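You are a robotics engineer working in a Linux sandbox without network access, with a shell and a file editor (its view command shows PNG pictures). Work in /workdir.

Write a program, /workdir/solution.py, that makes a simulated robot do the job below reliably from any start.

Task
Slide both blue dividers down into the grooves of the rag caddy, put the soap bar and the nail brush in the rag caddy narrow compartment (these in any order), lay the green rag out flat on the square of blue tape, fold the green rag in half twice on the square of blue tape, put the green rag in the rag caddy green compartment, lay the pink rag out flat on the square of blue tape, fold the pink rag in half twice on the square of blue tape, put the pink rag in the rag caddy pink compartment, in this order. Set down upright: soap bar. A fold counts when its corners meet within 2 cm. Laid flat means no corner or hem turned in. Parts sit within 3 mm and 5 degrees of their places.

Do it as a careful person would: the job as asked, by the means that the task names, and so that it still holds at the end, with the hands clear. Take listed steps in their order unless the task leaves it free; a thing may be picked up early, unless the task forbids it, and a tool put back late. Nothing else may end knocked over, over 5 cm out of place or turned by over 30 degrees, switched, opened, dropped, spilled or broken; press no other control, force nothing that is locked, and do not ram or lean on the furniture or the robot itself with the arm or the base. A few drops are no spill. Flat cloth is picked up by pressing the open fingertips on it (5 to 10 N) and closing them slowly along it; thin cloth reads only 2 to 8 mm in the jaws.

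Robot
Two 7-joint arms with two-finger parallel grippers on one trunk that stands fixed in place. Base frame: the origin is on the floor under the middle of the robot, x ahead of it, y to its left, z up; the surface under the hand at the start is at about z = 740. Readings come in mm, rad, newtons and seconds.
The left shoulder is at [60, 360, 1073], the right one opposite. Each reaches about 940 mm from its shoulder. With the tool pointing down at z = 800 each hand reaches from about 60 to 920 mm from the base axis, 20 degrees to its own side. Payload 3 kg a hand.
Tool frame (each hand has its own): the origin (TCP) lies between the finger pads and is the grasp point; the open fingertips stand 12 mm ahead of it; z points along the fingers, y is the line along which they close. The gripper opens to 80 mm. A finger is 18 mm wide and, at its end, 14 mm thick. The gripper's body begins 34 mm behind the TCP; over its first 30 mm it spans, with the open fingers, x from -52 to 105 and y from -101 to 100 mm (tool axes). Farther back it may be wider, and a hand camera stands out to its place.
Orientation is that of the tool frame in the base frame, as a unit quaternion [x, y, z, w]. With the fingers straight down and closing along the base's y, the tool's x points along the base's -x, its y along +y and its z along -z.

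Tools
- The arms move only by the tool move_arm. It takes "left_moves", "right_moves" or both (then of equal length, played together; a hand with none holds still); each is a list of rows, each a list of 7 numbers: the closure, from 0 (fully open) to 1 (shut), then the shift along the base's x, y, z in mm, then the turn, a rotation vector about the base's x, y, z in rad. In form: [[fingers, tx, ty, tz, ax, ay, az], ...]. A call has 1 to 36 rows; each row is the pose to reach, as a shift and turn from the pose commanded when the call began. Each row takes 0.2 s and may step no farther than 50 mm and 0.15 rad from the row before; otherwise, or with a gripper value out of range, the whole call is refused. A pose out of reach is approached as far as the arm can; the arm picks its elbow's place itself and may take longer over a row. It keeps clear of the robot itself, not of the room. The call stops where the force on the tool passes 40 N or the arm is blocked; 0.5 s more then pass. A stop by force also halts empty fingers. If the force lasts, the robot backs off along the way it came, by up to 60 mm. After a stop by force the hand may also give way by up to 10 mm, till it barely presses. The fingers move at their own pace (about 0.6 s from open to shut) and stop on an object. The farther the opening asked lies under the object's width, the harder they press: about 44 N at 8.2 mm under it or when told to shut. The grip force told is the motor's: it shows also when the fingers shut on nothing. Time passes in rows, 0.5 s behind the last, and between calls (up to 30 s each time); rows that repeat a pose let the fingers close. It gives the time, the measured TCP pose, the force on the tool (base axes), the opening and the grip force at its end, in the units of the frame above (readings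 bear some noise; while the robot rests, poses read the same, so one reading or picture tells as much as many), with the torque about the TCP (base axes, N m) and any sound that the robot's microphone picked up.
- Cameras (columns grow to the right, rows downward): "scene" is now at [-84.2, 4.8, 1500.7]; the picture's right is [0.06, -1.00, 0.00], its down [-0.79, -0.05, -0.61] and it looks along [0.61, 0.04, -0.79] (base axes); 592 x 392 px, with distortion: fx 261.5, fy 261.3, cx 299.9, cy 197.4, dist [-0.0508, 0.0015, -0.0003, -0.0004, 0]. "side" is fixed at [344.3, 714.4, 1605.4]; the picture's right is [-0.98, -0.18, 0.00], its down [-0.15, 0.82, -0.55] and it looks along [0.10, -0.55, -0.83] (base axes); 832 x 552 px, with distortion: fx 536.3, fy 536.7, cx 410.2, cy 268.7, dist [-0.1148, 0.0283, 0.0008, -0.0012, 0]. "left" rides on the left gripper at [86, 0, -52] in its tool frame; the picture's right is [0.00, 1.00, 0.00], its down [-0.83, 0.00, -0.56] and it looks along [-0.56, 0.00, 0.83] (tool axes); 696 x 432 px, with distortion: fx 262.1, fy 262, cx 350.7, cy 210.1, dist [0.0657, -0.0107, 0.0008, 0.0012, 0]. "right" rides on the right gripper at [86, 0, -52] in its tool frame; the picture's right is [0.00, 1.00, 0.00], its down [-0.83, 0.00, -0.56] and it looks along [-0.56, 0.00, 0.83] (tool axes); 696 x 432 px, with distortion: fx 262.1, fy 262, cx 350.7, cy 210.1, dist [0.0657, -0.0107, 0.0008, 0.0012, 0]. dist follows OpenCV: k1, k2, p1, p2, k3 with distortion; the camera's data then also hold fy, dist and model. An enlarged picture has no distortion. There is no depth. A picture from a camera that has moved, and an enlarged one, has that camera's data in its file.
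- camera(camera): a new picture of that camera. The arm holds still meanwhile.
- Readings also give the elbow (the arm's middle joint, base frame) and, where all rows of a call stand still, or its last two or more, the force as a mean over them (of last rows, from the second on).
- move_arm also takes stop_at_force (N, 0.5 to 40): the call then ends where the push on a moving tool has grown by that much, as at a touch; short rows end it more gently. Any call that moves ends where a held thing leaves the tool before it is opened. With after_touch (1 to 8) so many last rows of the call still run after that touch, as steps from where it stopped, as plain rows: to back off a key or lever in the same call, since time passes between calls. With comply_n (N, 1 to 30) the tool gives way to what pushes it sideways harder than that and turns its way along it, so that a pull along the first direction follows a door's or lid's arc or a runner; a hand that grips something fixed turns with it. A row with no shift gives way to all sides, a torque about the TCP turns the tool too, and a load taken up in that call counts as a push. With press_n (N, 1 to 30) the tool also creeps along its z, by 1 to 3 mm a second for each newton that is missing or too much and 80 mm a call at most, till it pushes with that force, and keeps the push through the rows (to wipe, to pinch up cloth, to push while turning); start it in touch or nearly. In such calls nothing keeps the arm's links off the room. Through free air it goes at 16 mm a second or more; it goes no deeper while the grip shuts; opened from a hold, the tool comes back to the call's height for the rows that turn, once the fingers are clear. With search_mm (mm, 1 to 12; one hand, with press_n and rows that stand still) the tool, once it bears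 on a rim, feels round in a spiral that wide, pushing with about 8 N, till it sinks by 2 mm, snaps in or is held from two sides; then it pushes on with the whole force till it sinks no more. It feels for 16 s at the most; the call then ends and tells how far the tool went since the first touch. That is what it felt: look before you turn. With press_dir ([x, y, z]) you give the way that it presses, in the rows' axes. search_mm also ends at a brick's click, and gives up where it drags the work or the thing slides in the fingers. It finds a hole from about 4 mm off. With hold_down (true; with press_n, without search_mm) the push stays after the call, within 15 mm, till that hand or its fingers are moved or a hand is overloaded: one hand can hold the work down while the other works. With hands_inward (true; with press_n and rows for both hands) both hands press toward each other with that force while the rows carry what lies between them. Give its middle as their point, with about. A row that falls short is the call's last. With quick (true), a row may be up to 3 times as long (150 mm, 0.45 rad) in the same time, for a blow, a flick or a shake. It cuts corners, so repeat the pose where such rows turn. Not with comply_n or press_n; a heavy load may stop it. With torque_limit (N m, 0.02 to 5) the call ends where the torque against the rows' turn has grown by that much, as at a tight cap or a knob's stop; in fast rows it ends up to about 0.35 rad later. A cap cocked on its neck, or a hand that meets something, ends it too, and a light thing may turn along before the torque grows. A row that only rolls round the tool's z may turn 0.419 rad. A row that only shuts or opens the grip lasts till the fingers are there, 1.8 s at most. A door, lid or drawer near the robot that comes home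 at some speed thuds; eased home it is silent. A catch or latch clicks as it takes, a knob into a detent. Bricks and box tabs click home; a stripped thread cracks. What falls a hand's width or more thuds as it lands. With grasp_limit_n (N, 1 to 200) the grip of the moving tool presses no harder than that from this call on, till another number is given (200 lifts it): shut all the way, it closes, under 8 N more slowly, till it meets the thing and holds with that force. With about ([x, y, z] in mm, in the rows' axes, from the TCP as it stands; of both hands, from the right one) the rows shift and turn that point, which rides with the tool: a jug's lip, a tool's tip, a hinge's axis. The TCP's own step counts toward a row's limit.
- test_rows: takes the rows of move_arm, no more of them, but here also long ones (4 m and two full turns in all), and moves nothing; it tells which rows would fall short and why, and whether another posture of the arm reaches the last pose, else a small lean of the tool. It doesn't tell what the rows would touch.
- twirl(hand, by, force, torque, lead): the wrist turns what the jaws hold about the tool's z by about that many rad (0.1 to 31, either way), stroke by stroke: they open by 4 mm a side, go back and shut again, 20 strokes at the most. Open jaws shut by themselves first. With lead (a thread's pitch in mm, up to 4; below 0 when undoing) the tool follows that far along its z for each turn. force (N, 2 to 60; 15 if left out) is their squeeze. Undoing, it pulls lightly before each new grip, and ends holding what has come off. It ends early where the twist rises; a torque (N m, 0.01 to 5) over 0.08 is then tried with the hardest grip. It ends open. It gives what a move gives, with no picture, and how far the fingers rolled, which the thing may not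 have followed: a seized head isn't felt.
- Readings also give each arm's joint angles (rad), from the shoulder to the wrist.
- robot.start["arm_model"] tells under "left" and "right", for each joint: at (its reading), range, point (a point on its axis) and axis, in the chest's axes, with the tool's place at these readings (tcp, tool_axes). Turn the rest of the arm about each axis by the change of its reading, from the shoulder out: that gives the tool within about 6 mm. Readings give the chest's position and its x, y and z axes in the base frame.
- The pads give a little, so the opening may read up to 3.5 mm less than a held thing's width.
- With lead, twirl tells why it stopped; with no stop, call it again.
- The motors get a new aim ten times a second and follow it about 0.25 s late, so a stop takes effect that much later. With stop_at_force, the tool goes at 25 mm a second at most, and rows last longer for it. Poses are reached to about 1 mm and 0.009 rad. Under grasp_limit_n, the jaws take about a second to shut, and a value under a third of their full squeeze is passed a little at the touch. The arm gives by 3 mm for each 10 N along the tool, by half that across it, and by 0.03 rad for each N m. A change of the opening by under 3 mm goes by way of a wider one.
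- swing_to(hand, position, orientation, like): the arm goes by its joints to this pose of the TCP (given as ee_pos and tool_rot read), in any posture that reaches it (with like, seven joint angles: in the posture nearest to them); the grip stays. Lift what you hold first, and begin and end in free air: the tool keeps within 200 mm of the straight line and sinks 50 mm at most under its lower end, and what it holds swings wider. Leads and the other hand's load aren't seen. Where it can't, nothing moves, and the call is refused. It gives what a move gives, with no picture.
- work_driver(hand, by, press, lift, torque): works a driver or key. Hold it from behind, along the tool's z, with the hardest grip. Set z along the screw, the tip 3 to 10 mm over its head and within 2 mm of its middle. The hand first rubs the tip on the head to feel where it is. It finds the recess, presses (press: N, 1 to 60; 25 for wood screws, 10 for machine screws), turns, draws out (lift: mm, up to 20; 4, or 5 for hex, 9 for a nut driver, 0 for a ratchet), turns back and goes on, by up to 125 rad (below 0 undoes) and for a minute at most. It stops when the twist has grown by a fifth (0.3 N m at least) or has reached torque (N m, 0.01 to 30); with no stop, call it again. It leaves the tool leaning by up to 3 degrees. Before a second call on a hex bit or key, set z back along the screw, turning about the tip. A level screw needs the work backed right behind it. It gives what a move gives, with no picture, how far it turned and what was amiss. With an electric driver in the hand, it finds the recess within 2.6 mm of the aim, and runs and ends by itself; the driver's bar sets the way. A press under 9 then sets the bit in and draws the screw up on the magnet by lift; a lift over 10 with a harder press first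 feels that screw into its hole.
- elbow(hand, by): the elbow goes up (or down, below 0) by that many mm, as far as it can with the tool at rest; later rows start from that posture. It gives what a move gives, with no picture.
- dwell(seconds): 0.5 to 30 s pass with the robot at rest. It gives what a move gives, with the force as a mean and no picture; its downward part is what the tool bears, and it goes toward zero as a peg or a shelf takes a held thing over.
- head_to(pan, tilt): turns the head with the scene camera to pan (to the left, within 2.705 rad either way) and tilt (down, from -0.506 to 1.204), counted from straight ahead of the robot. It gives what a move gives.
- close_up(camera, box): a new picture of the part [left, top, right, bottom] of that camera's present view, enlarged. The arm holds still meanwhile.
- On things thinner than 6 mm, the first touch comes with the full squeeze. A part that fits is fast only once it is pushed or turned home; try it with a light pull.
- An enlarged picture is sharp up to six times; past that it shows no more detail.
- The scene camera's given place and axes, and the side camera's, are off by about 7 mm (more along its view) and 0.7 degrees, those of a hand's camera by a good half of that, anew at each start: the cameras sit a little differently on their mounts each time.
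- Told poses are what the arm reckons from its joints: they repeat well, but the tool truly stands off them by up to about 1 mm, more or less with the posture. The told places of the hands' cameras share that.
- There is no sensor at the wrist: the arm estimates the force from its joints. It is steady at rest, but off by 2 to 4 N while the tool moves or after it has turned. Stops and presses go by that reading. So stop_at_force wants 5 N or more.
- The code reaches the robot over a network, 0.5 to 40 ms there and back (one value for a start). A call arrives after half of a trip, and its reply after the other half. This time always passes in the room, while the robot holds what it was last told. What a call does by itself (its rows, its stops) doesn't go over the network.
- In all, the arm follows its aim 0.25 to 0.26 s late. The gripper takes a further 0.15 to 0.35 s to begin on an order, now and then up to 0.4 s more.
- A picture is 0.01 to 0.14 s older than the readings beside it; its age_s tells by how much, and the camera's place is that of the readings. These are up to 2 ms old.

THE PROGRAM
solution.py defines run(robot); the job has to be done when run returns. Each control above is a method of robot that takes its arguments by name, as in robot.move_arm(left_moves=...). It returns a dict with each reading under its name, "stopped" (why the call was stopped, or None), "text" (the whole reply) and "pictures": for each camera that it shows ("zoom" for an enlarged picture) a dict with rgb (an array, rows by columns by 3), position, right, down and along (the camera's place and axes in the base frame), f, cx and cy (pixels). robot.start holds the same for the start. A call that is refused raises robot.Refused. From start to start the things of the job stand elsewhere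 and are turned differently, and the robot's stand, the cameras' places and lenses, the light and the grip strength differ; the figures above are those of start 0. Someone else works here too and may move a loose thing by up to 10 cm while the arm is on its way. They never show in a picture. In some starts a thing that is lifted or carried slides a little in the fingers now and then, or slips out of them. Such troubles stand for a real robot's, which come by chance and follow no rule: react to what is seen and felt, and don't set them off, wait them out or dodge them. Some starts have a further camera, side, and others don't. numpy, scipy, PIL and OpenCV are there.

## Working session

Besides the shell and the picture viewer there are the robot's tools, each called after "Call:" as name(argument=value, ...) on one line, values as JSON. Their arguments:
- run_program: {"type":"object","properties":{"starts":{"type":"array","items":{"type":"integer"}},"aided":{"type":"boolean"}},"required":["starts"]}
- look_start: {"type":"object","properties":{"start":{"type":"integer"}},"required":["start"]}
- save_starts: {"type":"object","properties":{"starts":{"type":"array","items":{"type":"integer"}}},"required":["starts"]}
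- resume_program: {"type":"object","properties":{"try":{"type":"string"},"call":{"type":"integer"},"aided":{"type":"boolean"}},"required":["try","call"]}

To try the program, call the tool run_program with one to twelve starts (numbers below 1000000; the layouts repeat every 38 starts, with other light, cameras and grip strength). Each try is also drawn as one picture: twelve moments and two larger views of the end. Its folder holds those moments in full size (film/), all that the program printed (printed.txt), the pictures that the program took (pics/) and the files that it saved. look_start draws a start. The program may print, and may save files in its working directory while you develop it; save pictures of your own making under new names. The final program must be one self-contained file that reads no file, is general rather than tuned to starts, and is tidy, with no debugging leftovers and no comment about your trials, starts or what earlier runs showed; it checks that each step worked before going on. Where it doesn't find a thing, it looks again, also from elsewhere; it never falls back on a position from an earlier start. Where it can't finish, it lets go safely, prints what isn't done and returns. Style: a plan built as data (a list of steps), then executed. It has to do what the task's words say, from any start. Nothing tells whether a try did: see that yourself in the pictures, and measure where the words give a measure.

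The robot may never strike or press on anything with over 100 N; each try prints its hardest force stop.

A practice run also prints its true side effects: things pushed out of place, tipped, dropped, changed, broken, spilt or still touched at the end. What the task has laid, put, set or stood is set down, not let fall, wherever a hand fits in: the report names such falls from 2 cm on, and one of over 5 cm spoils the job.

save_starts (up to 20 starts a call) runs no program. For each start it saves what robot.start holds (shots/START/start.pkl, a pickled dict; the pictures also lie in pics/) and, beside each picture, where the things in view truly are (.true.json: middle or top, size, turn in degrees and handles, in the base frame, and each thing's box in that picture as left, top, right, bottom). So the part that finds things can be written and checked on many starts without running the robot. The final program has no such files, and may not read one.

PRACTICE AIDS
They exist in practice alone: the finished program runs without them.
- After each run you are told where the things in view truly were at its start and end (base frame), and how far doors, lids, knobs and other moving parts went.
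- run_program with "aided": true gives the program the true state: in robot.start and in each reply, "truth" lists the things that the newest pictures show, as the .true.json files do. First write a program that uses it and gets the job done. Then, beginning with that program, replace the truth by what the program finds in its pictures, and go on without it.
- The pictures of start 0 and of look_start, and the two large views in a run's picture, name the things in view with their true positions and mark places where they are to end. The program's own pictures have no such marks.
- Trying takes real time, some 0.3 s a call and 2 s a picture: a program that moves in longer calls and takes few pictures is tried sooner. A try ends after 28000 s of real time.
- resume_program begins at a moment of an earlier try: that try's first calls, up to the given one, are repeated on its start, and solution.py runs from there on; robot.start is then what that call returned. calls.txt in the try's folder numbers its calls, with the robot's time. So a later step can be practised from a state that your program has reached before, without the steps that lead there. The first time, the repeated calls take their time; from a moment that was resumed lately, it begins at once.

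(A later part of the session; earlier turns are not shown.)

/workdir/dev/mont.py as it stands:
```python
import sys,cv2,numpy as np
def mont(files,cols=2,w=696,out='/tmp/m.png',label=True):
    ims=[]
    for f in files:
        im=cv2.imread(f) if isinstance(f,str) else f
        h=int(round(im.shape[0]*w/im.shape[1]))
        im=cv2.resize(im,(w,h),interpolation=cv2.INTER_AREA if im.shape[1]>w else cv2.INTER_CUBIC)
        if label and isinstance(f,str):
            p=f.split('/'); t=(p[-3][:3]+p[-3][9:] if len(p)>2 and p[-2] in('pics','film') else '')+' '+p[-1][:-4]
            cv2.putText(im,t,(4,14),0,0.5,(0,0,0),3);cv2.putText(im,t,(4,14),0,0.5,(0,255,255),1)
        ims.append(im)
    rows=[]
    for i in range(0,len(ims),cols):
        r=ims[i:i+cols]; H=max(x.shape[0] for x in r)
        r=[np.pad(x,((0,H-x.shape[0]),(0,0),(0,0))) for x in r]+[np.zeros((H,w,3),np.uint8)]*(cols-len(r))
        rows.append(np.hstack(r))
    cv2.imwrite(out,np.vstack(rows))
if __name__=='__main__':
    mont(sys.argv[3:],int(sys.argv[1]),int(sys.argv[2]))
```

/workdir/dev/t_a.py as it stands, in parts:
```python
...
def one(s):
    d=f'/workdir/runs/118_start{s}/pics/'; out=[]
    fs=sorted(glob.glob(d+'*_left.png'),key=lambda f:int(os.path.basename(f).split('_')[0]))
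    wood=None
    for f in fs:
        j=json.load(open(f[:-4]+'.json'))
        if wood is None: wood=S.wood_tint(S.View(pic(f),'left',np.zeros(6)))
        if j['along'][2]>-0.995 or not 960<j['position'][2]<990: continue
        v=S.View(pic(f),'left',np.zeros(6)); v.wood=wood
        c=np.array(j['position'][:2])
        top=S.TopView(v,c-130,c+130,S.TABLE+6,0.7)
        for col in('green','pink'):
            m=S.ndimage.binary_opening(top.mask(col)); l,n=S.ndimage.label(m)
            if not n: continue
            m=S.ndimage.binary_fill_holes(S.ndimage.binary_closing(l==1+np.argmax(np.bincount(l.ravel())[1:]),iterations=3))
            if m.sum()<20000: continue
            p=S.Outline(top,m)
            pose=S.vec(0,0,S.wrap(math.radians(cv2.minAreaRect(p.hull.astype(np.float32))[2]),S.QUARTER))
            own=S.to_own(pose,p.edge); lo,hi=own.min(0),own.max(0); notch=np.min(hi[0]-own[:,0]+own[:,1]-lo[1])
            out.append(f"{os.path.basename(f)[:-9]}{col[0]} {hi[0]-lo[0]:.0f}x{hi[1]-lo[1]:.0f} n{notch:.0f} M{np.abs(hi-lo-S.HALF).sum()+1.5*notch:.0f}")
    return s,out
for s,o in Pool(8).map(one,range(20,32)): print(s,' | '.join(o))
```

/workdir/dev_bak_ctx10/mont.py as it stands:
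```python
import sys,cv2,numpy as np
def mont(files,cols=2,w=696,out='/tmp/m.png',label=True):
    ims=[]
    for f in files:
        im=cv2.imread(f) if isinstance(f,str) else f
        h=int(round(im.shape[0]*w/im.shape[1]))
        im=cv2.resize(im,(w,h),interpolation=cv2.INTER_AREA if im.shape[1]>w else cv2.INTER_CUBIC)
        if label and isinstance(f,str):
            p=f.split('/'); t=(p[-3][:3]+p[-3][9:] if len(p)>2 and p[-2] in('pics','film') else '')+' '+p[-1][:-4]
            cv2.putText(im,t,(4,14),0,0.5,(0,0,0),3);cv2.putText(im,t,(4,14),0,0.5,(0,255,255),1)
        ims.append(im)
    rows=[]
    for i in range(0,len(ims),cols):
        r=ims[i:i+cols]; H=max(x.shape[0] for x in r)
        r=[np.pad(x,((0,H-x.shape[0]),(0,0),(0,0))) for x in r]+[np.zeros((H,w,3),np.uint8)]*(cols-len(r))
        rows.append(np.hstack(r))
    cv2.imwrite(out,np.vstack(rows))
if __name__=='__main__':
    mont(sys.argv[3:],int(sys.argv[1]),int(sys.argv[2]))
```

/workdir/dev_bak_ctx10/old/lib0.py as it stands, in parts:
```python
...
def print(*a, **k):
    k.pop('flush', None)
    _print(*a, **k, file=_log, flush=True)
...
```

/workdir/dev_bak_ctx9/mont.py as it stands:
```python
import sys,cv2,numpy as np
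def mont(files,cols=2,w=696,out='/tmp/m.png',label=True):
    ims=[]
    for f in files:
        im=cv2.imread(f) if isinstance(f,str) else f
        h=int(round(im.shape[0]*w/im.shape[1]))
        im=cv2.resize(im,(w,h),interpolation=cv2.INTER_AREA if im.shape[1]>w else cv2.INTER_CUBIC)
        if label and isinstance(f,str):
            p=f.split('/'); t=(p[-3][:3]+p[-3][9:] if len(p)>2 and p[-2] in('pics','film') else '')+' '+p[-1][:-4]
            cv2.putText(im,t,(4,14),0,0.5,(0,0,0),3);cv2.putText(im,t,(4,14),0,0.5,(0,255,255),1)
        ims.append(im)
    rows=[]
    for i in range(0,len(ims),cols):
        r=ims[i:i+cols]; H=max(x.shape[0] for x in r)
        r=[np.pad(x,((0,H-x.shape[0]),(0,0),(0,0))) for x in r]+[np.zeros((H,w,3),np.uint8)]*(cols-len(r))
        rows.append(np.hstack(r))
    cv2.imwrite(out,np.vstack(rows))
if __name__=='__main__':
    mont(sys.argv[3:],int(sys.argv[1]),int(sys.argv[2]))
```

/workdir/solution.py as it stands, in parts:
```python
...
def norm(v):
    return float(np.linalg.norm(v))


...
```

Call:
run_program(starts=[32,33,34,35,36,37])

```text
start 32: the program ran to its end; ended at 833 s after 413 calls; force stops 0; side effects: none; picture: runs/120_start32/film.png
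truly, at the start (base frame, mm): rag caddy middle [641.0, 351.0, 760.0], turned -74.0 degrees; divider middle [633.0, -72.0, 769.0], turned -2.0 degrees; divider middle [634.0, -28.0, 769.0], turned -2.0 degrees; soap bar middle [766.0, -54.0, 764.0], turned 88.0 degrees; rag caddy narrow compartment top [808.0, 399.0, 746.0], turned -74.0 degrees; nail brush middle [830.0, -56.0, 764.0], turned 88.0 degrees; green rag middle [394.0, -359.0, 759.0], its own corners [[320.0, -424.0, 741.0], [367.0, -373.0, 741.0], [455.0, -255.0, 741.0], [368.0, -398.0, 781.0]], 24% lying open; square of blue tape top [490.0, -40.0, 740.0], turned -90.0 degrees; rag caddy green compartment top [536.0, 321.0, 746.0], turned -74.0 degrees; pink rag middle [570.0, -356.0, 759.0], its own corners [[592.0, -398.0, 746.0], [620.0, -279.0, 750.0], [593.0, -296.0, 760.0], [505.0, -449.0, 741.0]], 29% lying open; rag caddy pink compartment top [703.0, 369.0, 746.0], turned -74.0 degrees; divider board middle [698.0, -52.0, 750.0], turned -2.0 degrees
truly, at the end (base frame, mm): rag caddy middle [638.0, 353.0, 760.0], turned -74.0 degrees; divider middle [617.0, 347.0, 769.0], turned -74.0 degrees; divider middle [784.0, 394.0, 769.0], turned -74.0 degrees; soap bar middle [815.0, 368.0, 764.0], turned 106.0 degrees; rag caddy narrow compartment top [805.0, 400.0, 746.0], turned -74.0 degrees; nail brush middle [793.0, 450.0, 764.0], turned 105.0 degrees; green rag middle [523.0, 347.0, 753.0], its own corners [[603.0, 308.0, 748.0], [601.0, 312.0, 757.0], [605.0, 311.0, 751.0], [600.0, 309.0, 750.0]], 24% lying open; square of blue tape top [490.0, -40.0, 740.0], turned -90.0 degrees; rag caddy green compartment top [533.0, 323.0, 746.0], turned -74.0 degrees; pink rag middle [692.0,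 387.0, 751.0], its own corners [[772.0, 337.0, 747.0], [765.0, 349.0, 749.0], [768.0, 349.0, 747.0], [771.0, 347.0, 751.0]], 26% lying open; rag caddy pink compartment top [700.0, 371.0, 746.0], turned -74.0 degrees

start 33: the program ran to its end; ended at 1479 s after 801 calls; force stops 0; side effects: none; picture: runs/120_start33/film.png
truly, at the start (base frame, mm): rag caddy middle [687.0, 269.0, 760.0], turned 93.0 degrees; divider middle [669.0, -146.0, 769.0], turned 45.0 degrees; divider middle [638.0, -115.0, 769.0], turned 45.0 degrees; soap bar middle [747.0, -36.0, 764.0], turned 135.0 degrees; rag caddy narrow compartment top [514.0, 259.0, 746.0], turned 93.0 degrees; nail brush middle [793.0, 9.0, 764.0], turned 135.0 degrees; green rag middle [453.0, -323.0, 755.0], its own corners [[406.0, -413.0, 741.0], [436.0, -334.0, 741.0], [451.0, -200.0, 741.0], [416.0, -379.0, 744.0]], 27% lying open; square of blue tape top [540.0, -40.0, 740.0], turned -90.0 degrees; rag caddy green compartment top [796.0, 275.0, 746.0], turned 93.0 degrees; pink rag middle [641.0, -389.0, 758.0], its own corners [[658.0, -427.0, 741.0], [693.0, -310.0, 744.0], [668.0, -333.0, 746.0], [552.0, -469.0, 741.0]], 33% lying open; rag caddy pink compartment top [622.0, 266.0, 746.0], turned 93.0 degrees; divider board middle [699.0, -84.0, 750.0], turned 45.0 degrees
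truly, at the end (base frame, mm): rag caddy middle [686.0, 270.0, 760.0], turned 93.0 degrees; divider middle [709.0, 271.0, 769.0], turned 93.0 degrees; divider middle [536.0, 262.0, 769.0], turned 93.0 degrees; soap bar middle [512.0, 294.0, 764.0], turned -87.0 degrees; rag caddy narrow compartment top [513.0, 260.0, 746.0], turned 93.0 degrees; nail brush middle [517.0, 210.0, 764.0], turned -88.0 degrees; green rag middle [647.0, -5.0, 750.0], its own corners [[505.0, 28.0, 748.0], [730.0, 143.0, 765.0], [612.0, -46.0, 755.0], [585.0, -137.0, 741.0]], 54% lying open; square of blue tape top [540.0, -40.0, 740.0], turned -90.0 degrees; rag caddy green compartment top [795.0, 276.0, 746.0], turned 93.0 degrees; pink rag middle [641.0, -389.0, 758.0], its own corners [[658.0, -427.0, 741.0], [693.0, -310.0, 744.0], [668.0, -333.0, 746.0], [552.0, -469.0, 741.0]], 33% lying open; rag caddy pink compartment top [622.0, 266.0, 746.0], turned 93.0 degrees
Stopped at 'lay the green rag out flat': the green rag does not come to lie flat.
Not done: lay the green rag out flat; fold the green rag in half; fold the green rag in half again; put the green rag in its compartment; lay the pink rag out flat; fold the pink rag in half; fold the pink rag in half again; put the pink rag in its compartment.

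start 34: the program ran to its end; ended at 1468 s after 782 calls; force stops 0; side effects: none; picture: runs/120_start34/film.png
truly, at the start (base frame, mm): rag caddy middle [661.0, 389.0, 760.0], turned -90.0 degrees; divider middle [662.0, 26.0, 769.0], turned 31.0 degrees; divider middle [639.0, 64.0, 769.0], turned 31.0 degrees; soap bar middle [765.0, 113.0, 764.0], turned 121.0 degrees; rag caddy narrow compartment top [834.0, 389.0, 746.0], turned -90.0 degrees; nail brush middle [820.0, 146.0, 764.0], turned 121.0 degrees; green rag middle [439.0, -286.0, 762.0], its own corners [[355.0, -320.0, 741.0], [430.0, -284.0, 741.0], [478.0, -182.0, 741.0], [408.0, -319.0, 776.0]], 22% lying open; square of blue tape top [540.0, -40.0, 740.0], turned -90.0 degrees; rag caddy green compartment top [552.0, 389.0, 746.0], turned -90.0 degrees; pink rag middle [656.0, -314.0, 759.0], its own corners [[690.0, -356.0, 741.0], [704.0, -242.0, 745.0], [646.0, -206.0, 742.0], [560.0, -395.0, 741.0]], 37% lying open; rag caddy pink compartment top [725.0, 389.0, 746.0], turned -90.0 degrees; divider board middle [706.0, 79.0, 750.0], turned 31.0 degrees
truly, at the end (base frame, mm): rag caddy middle [639.0, 390.0, 760.0], turned -90.0 degrees; divider middle [617.0, 390.0, 769.0], turned -90.0 degrees; divider middle [790.0, 391.0, 769.0], turned -90.0 degrees; soap bar middle [815.0, 357.0, 764.0], turned 90.0 degrees; rag caddy narrow compartment top [813.0, 391.0, 746.0], turned -90.0 degrees; nail brush middle [815.0, 441.0, 764.0], turned 90.0 degrees; green rag middle [526.0, 406.0, 754.0], its own corners [[597.0, 356.0, 748.0], [569.0, 336.0, 747.0], [584.0, 333.0, 749.0], [573.0, 347.0, 754.0]], 25% lying open; square of blue tape top [540.0,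 -40.0, 740.0], turned -90.0 degrees; rag caddy green compartment top [530.0, 390.0, 746.0], turned -90.0 degrees; pink rag middle [532.0, -15.0, 754.0], its own corners [[558.0, 24.0, 761.0], [609.0, -41.0, 765.0], [438.0, -61.0, 741.0], [611.0, -58.0, 771.0]], 23% lying open; rag caddy pink compartment top [704.0, 391.0, 746.0], turned -90.0 degrees
Stopped at 'lay the pink rag out flat': the pink rag does not come to lie flat.
Not done: lay the pink rag out flat; fold the pink rag in half; fold the pink rag in half again; put the pink rag in its compartment.

start 35: the program ran to its end; ended at 1469 s after 761 calls; force stops 0; side effects: none; picture: runs/120_start35/film.png
truly, at the start (base frame, mm): rag caddy middle [705.0, 289.0, 760.0], turned 95.0 degrees; divider middle [763.0, 68.0, 769.0], turned 173.0 degrees; divider middle [757.0, 24.0, 769.0], turned 173.0 degrees; soap bar middle [628.0, 62.0, 764.0], turned -97.0 degrees; rag caddy narrow compartment top [532.0, 275.0, 746.0], turned 95.0 degrees; nail brush middle [565.0, 70.0, 764.0], turned -97.0 degrees; green rag middle [507.0, -364.0, 758.0], its own corners [[459.0, -453.0, 741.0], [492.0, -373.0, 741.0], [501.0, -247.0, 741.0], [492.0, -416.0, 759.0]], 26% lying open; square of blue tape top [590.0, -40.0, 740.0], turned -90.0 degrees; rag caddy green compartment top [814.0, 298.0, 746.0], turned 95.0 degrees; pink rag middle [743.0, -408.0, 757.0], its own corners [[776.0, -453.0, 741.0], [790.0, -330.0, 741.0], [780.0, -327.0, 766.0], [662.0, -478.0, 741.0]], 34% lying open; rag caddy pink compartment top [641.0, 284.0, 746.0], turned 95.0 degrees; divider board middle [696.0, 54.0, 750.0], turned 173.0 degrees
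truly, at the end (base frame, mm): rag caddy middle [705.0, 289.0, 760.0], turned 95.0 degrees; divider middle [727.0, 290.0, 769.0], turned 95.0 degrees; divider middle [554.0, 277.0, 769.0], turned 95.0 degrees; soap bar middle [529.0, 307.0, 764.0], turned -86.0 degrees; rag caddy narrow compartment top [532.0, 275.0, 746.0], turned 95.0 degrees; nail brush middle [535.0, 224.0, 764.0], turned -86.0 degrees; green rag middle [803.0, 311.0, 753.0], its own corners [[861.0, 247.0, 747.0], [870.0, 267.0, 747.0], [886.0, 261.0, 753.0], [864.0, 246.0, 748.0]], 27% lying open; square of blue tape top [590.0, -40.0, 740.0], turned -90.0 degrees; rag caddy green compartment top [814.0, 298.0, 746.0], turned 95.0 degrees; pink rag middle [562.0, 12.0, 748.0], its own corners [[643.0, -29.0, 750.0], [622.0, -45.0, 751.0], [622.0, -45.0, 748.0], [631.0, -50.0, 742.0]], 28% lying open; rag caddy pink compartment top [641.0, 284.0, 746.0], turned 95.0 degrees
Stopped at 'lay the pink rag out flat': the pink rag does not come to lie flat.
Not done: lay the pink rag out flat; fold the pink rag in half; fold the pink rag in half again; put the pink rag in its compartment.

start 36: the program ran to its end; ended at 987 s after 494 calls; force stops 0; side effects: none; picture: runs/120_start36/film.png
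truly, at the start (base frame, mm): rag caddy middle [553.0, 267.0, 760.0], turned -103.0 degrees; divider middle [625.0, -21.0, 769.0], turned 156.0 degrees; divider middle [607.0, -61.0, 769.0], turned 156.0 degrees; soap bar middle [495.0, 14.0, 764.0], turned -114.0 degrees; rag caddy narrow compartment top [723.0, 228.0, 746.0], turned -103.0 degrees; nail brush middle [437.0, 41.0, 764.0], turned -114.0 degrees; green rag middle [382.0, -353.0, 755.0], its own corners [[302.0, -420.0, 741.0], [372.0, -351.0, 741.0], [419.0, -233.0, 741.0], [324.0, -391.0, 743.0]], 26% lying open; square of blue tape top [490.0, -40.0, 740.0], turned -90.0 degrees; rag caddy green compartment top [447.0, 291.0, 746.0], turned -103.0 degrees; pink rag middle [633.0, -350.0, 757.0], its own corners [[642.0, -373.0, 741.0], [662.0, -267.0, 742.0], [649.0, -247.0, 744.0], [536.0, -438.0, 743.0]], 36% lying open; rag caddy pink compartment top [616.0, 252.0, 746.0], turned -103.0 degrees; divider board middle [557.0, -14.0, 750.0], turned 156.0 degrees
truly, at the end (base frame, mm): rag caddy middle [555.0, 269.0, 760.0], turned -102.0 degrees; divider middle [534.0, 274.0, 769.0], turned 78.0 degrees; divider middle [704.0, 238.0, 769.0], turned 78.0 degrees; soap bar middle [721.0, 202.0, 764.0], turned -101.0 degrees; rag caddy narrow compartment top [725.0, 233.0, 746.0], turned -102.0 degrees; nail brush middle [740.0, 282.0, 764.0], turned -102.0 degrees; green rag middle [447.0, 311.0, 751.0], its own corners [[493.0, 235.0, 747.0], [491.0, 235.0, 754.0], [494.0, 234.0, 750.0], [489.0, 235.0, 749.0]], 25% lying open; square of blue tape top [490.0, -40.0, 740.0], turned -90.0 degrees; rag caddy green compartment top [449.0, 292.0, 746.0], turned -102.0 degrees; pink rag middle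 [619.0, 280.0, 752.0], its own corners [[661.0, 204.0, 747.0], [660.0, 206.0, 749.0], [662.0, 203.0, 752.0], [660.0, 202.0, 757.0]], 24% lying open; rag caddy pink compartment top [618.0, 256.0, 746.0], turned -102.0 degrees

start 37: the program ran to its end; ended at 1455 s after 761 calls; force stops 0; side effects: none; picture: runs/120_start37/film.png
truly, at the start (base frame, mm): rag caddy middle [488.0, 209.0, 760.0], turned -163.0 degrees; divider middle [765.0, 24.0, 769.0], turned -84.0 degrees; divider middle [809.0, 28.0, 769.0], turned -84.0 degrees; soap bar middle [800.0, -106.0, 764.0], turned 6.0 degrees; rag caddy narrow compartment top [539.0, 44.0, 746.0], turned -163.0 degrees; nail brush middle [807.0, -170.0, 764.0], turned 6.0 degrees; green rag middle [403.0, -283.0, 755.0], its own corners [[319.0, -340.0, 741.0], [386.0, -294.0, 741.0], [459.0, -163.0, 741.0], [340.0, -332.0, 758.0]], 28% lying open; square of blue tape top [490.0, -40.0, 740.0], turned -90.0 degrees; rag caddy green compartment top [455.0, 314.0, 746.0], turned -163.0 degrees; pink rag middle [624.0, -325.0, 756.0], its own corners [[630.0, -344.0, 741.0], [678.0, -257.0, 741.0], [661.0, -228.0, 741.0], [493.0, -355.0, 741.0]], 38% lying open; rag caddy pink compartment top [507.0, 148.0, 746.0], turned -163.0 degrees; divider board middle [794.0, -39.0, 750.0], turned -84.0 degrees
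truly, at the end (base frame, mm): rag caddy middle [487.0, 209.0, 760.0], turned -163.0 degrees; divider middle [481.0, 231.0, 769.0], turned 17.0 degrees; divider middle [532.0, 65.0, 769.0], turned 17.0 degrees; soap bar middle [508.0, 32.0, 764.0], turned 17.0 degrees; rag caddy narrow compartment top [538.0, 43.0, 746.0], turned -163.0 degrees; nail brush middle [587.0, 56.0, 764.0], turned 15.0 degrees; green rag middle [434.0, 301.0, 753.0], its own corners [[475.0, 382.0, 747.0], [460.0, 381.0, 756.0], [475.0, 380.0, 750.0], [473.0, 379.0, 749.0]], 25% lying open; square of blue tape top [490.0, -40.0, 740.0], turned -90.0 degrees; rag caddy green compartment top [455.0, 314.0, 746.0], turned -163.0 degrees; pink rag middle [487.0, -60.0, 745.0], its own corners [[354.0, -183.0, 742.0], [617.0, -168.0, 741.0], [609.0, 37.0, 741.0], [411.0, 68.0, 741.0]], 74% lying open; rag caddy pink compartment top [506.0, 148.0, 746.0], turned -163.0 degrees
Stopped at 'lay the pink rag out flat': the pink rag does not come to lie flat.
Not done: lay the pink rag out flat; fold the pink rag in half; fold the pink rag in half again; put the pink rag in its compartment.
```

```bash
cd /workdir; cp dev/old/final_B.py solution.py; python3 -c "import solution as s; print(s.PATIENCE, s.TIME_LIMIT)"; cd dev; sed 's/118_start/120_start/; s/range(20,32)/range(32,38)/' t_a.py > t_b2.py; timeout 40 python3 t_b2.py; python3 - <<'E'
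import numpy as np, itertools
D={'32g':[[603,308,748],[601,312,757],[605,311,751],[600,309,750]],'32p':[[772,337,747],[765,349,749],[768,349,747],[771,347,751]],
'34g':[[597,356,748],[569,336,747],[584,333,749],[573,347,754]],'35g':[[861,247,747],[870,267,747],[886,261,753],[864,246,748]],
'36g':[[493,235,747],[491,235,754],[494,234,750],[489,235,749]],'36p':[[661,204,747],[660,206,749],[662,203,752],[660,202,757]],'37g':[[475,382,747],[460,381,756],[475,380,750],[473,379,749]]}
print({k:round(max(np.linalg.norm(np.subtract(a,b)) for a,b in itertools.combinations(c,2)),1) for k,c in D.items()})
E
cd ../runs/120_start33/pics; ls | grep zoom.png | wc -l; python3 /workdir/dev/mont.py 8 200 $(ls | grep zoom.png | sort -n | tail -64)
```

```text
3000.0 8000.0
32 284g 143x142 n8 M30 | 290g 143x142 n8 M31 | 425p 143x143 n6 M29 | 431p 143x143 n6 M28
33 326g 146x150 n14 M51 | 453g 141x148 n11 M39
34 469g 138x146 n16 M41 | 722g 141x146 n16 M45 | 728g 141x146 n16 M45
35 315g 152x136 n9 M35 | 657g 141x143 n12 M36 | 663g 141x143 n12 M36 | 782p 157x141 n20 M62
36 294g 132x133 n8 M13 | 301g 132x133 n8 M13 | 499p 133x133 n3 M6 | 505p 133x134 n4 M7
37 294g 152x132 n9 M33 | 418g 134x134 n9 M15 | 424g 134x134 n9 M15 | 534p 139x132 n9 M21
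{'32g': np.float64(10.0), '32p': np.float64(14.0), '34g': np.float64(34.4), '35g': np.float64(29.3), '36g': np.float64(7.3), '36p': np.float64(10.2), '37g': np.float64(17.5)}
60
```

View /tmp/m.png

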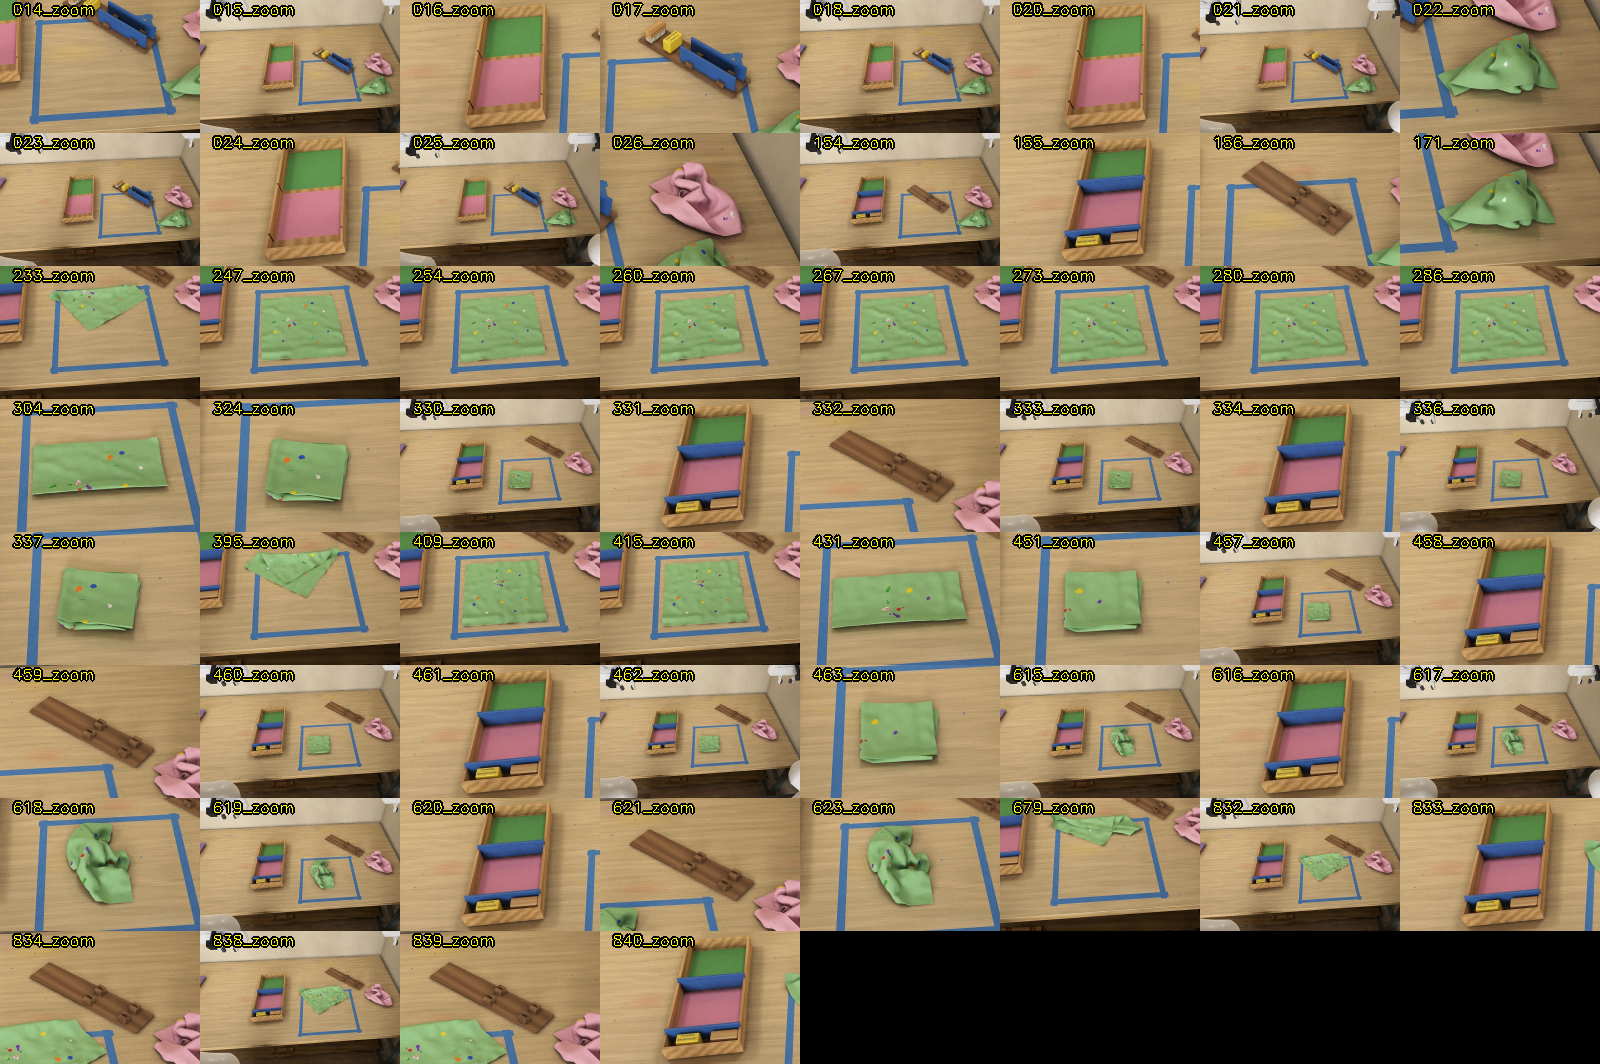

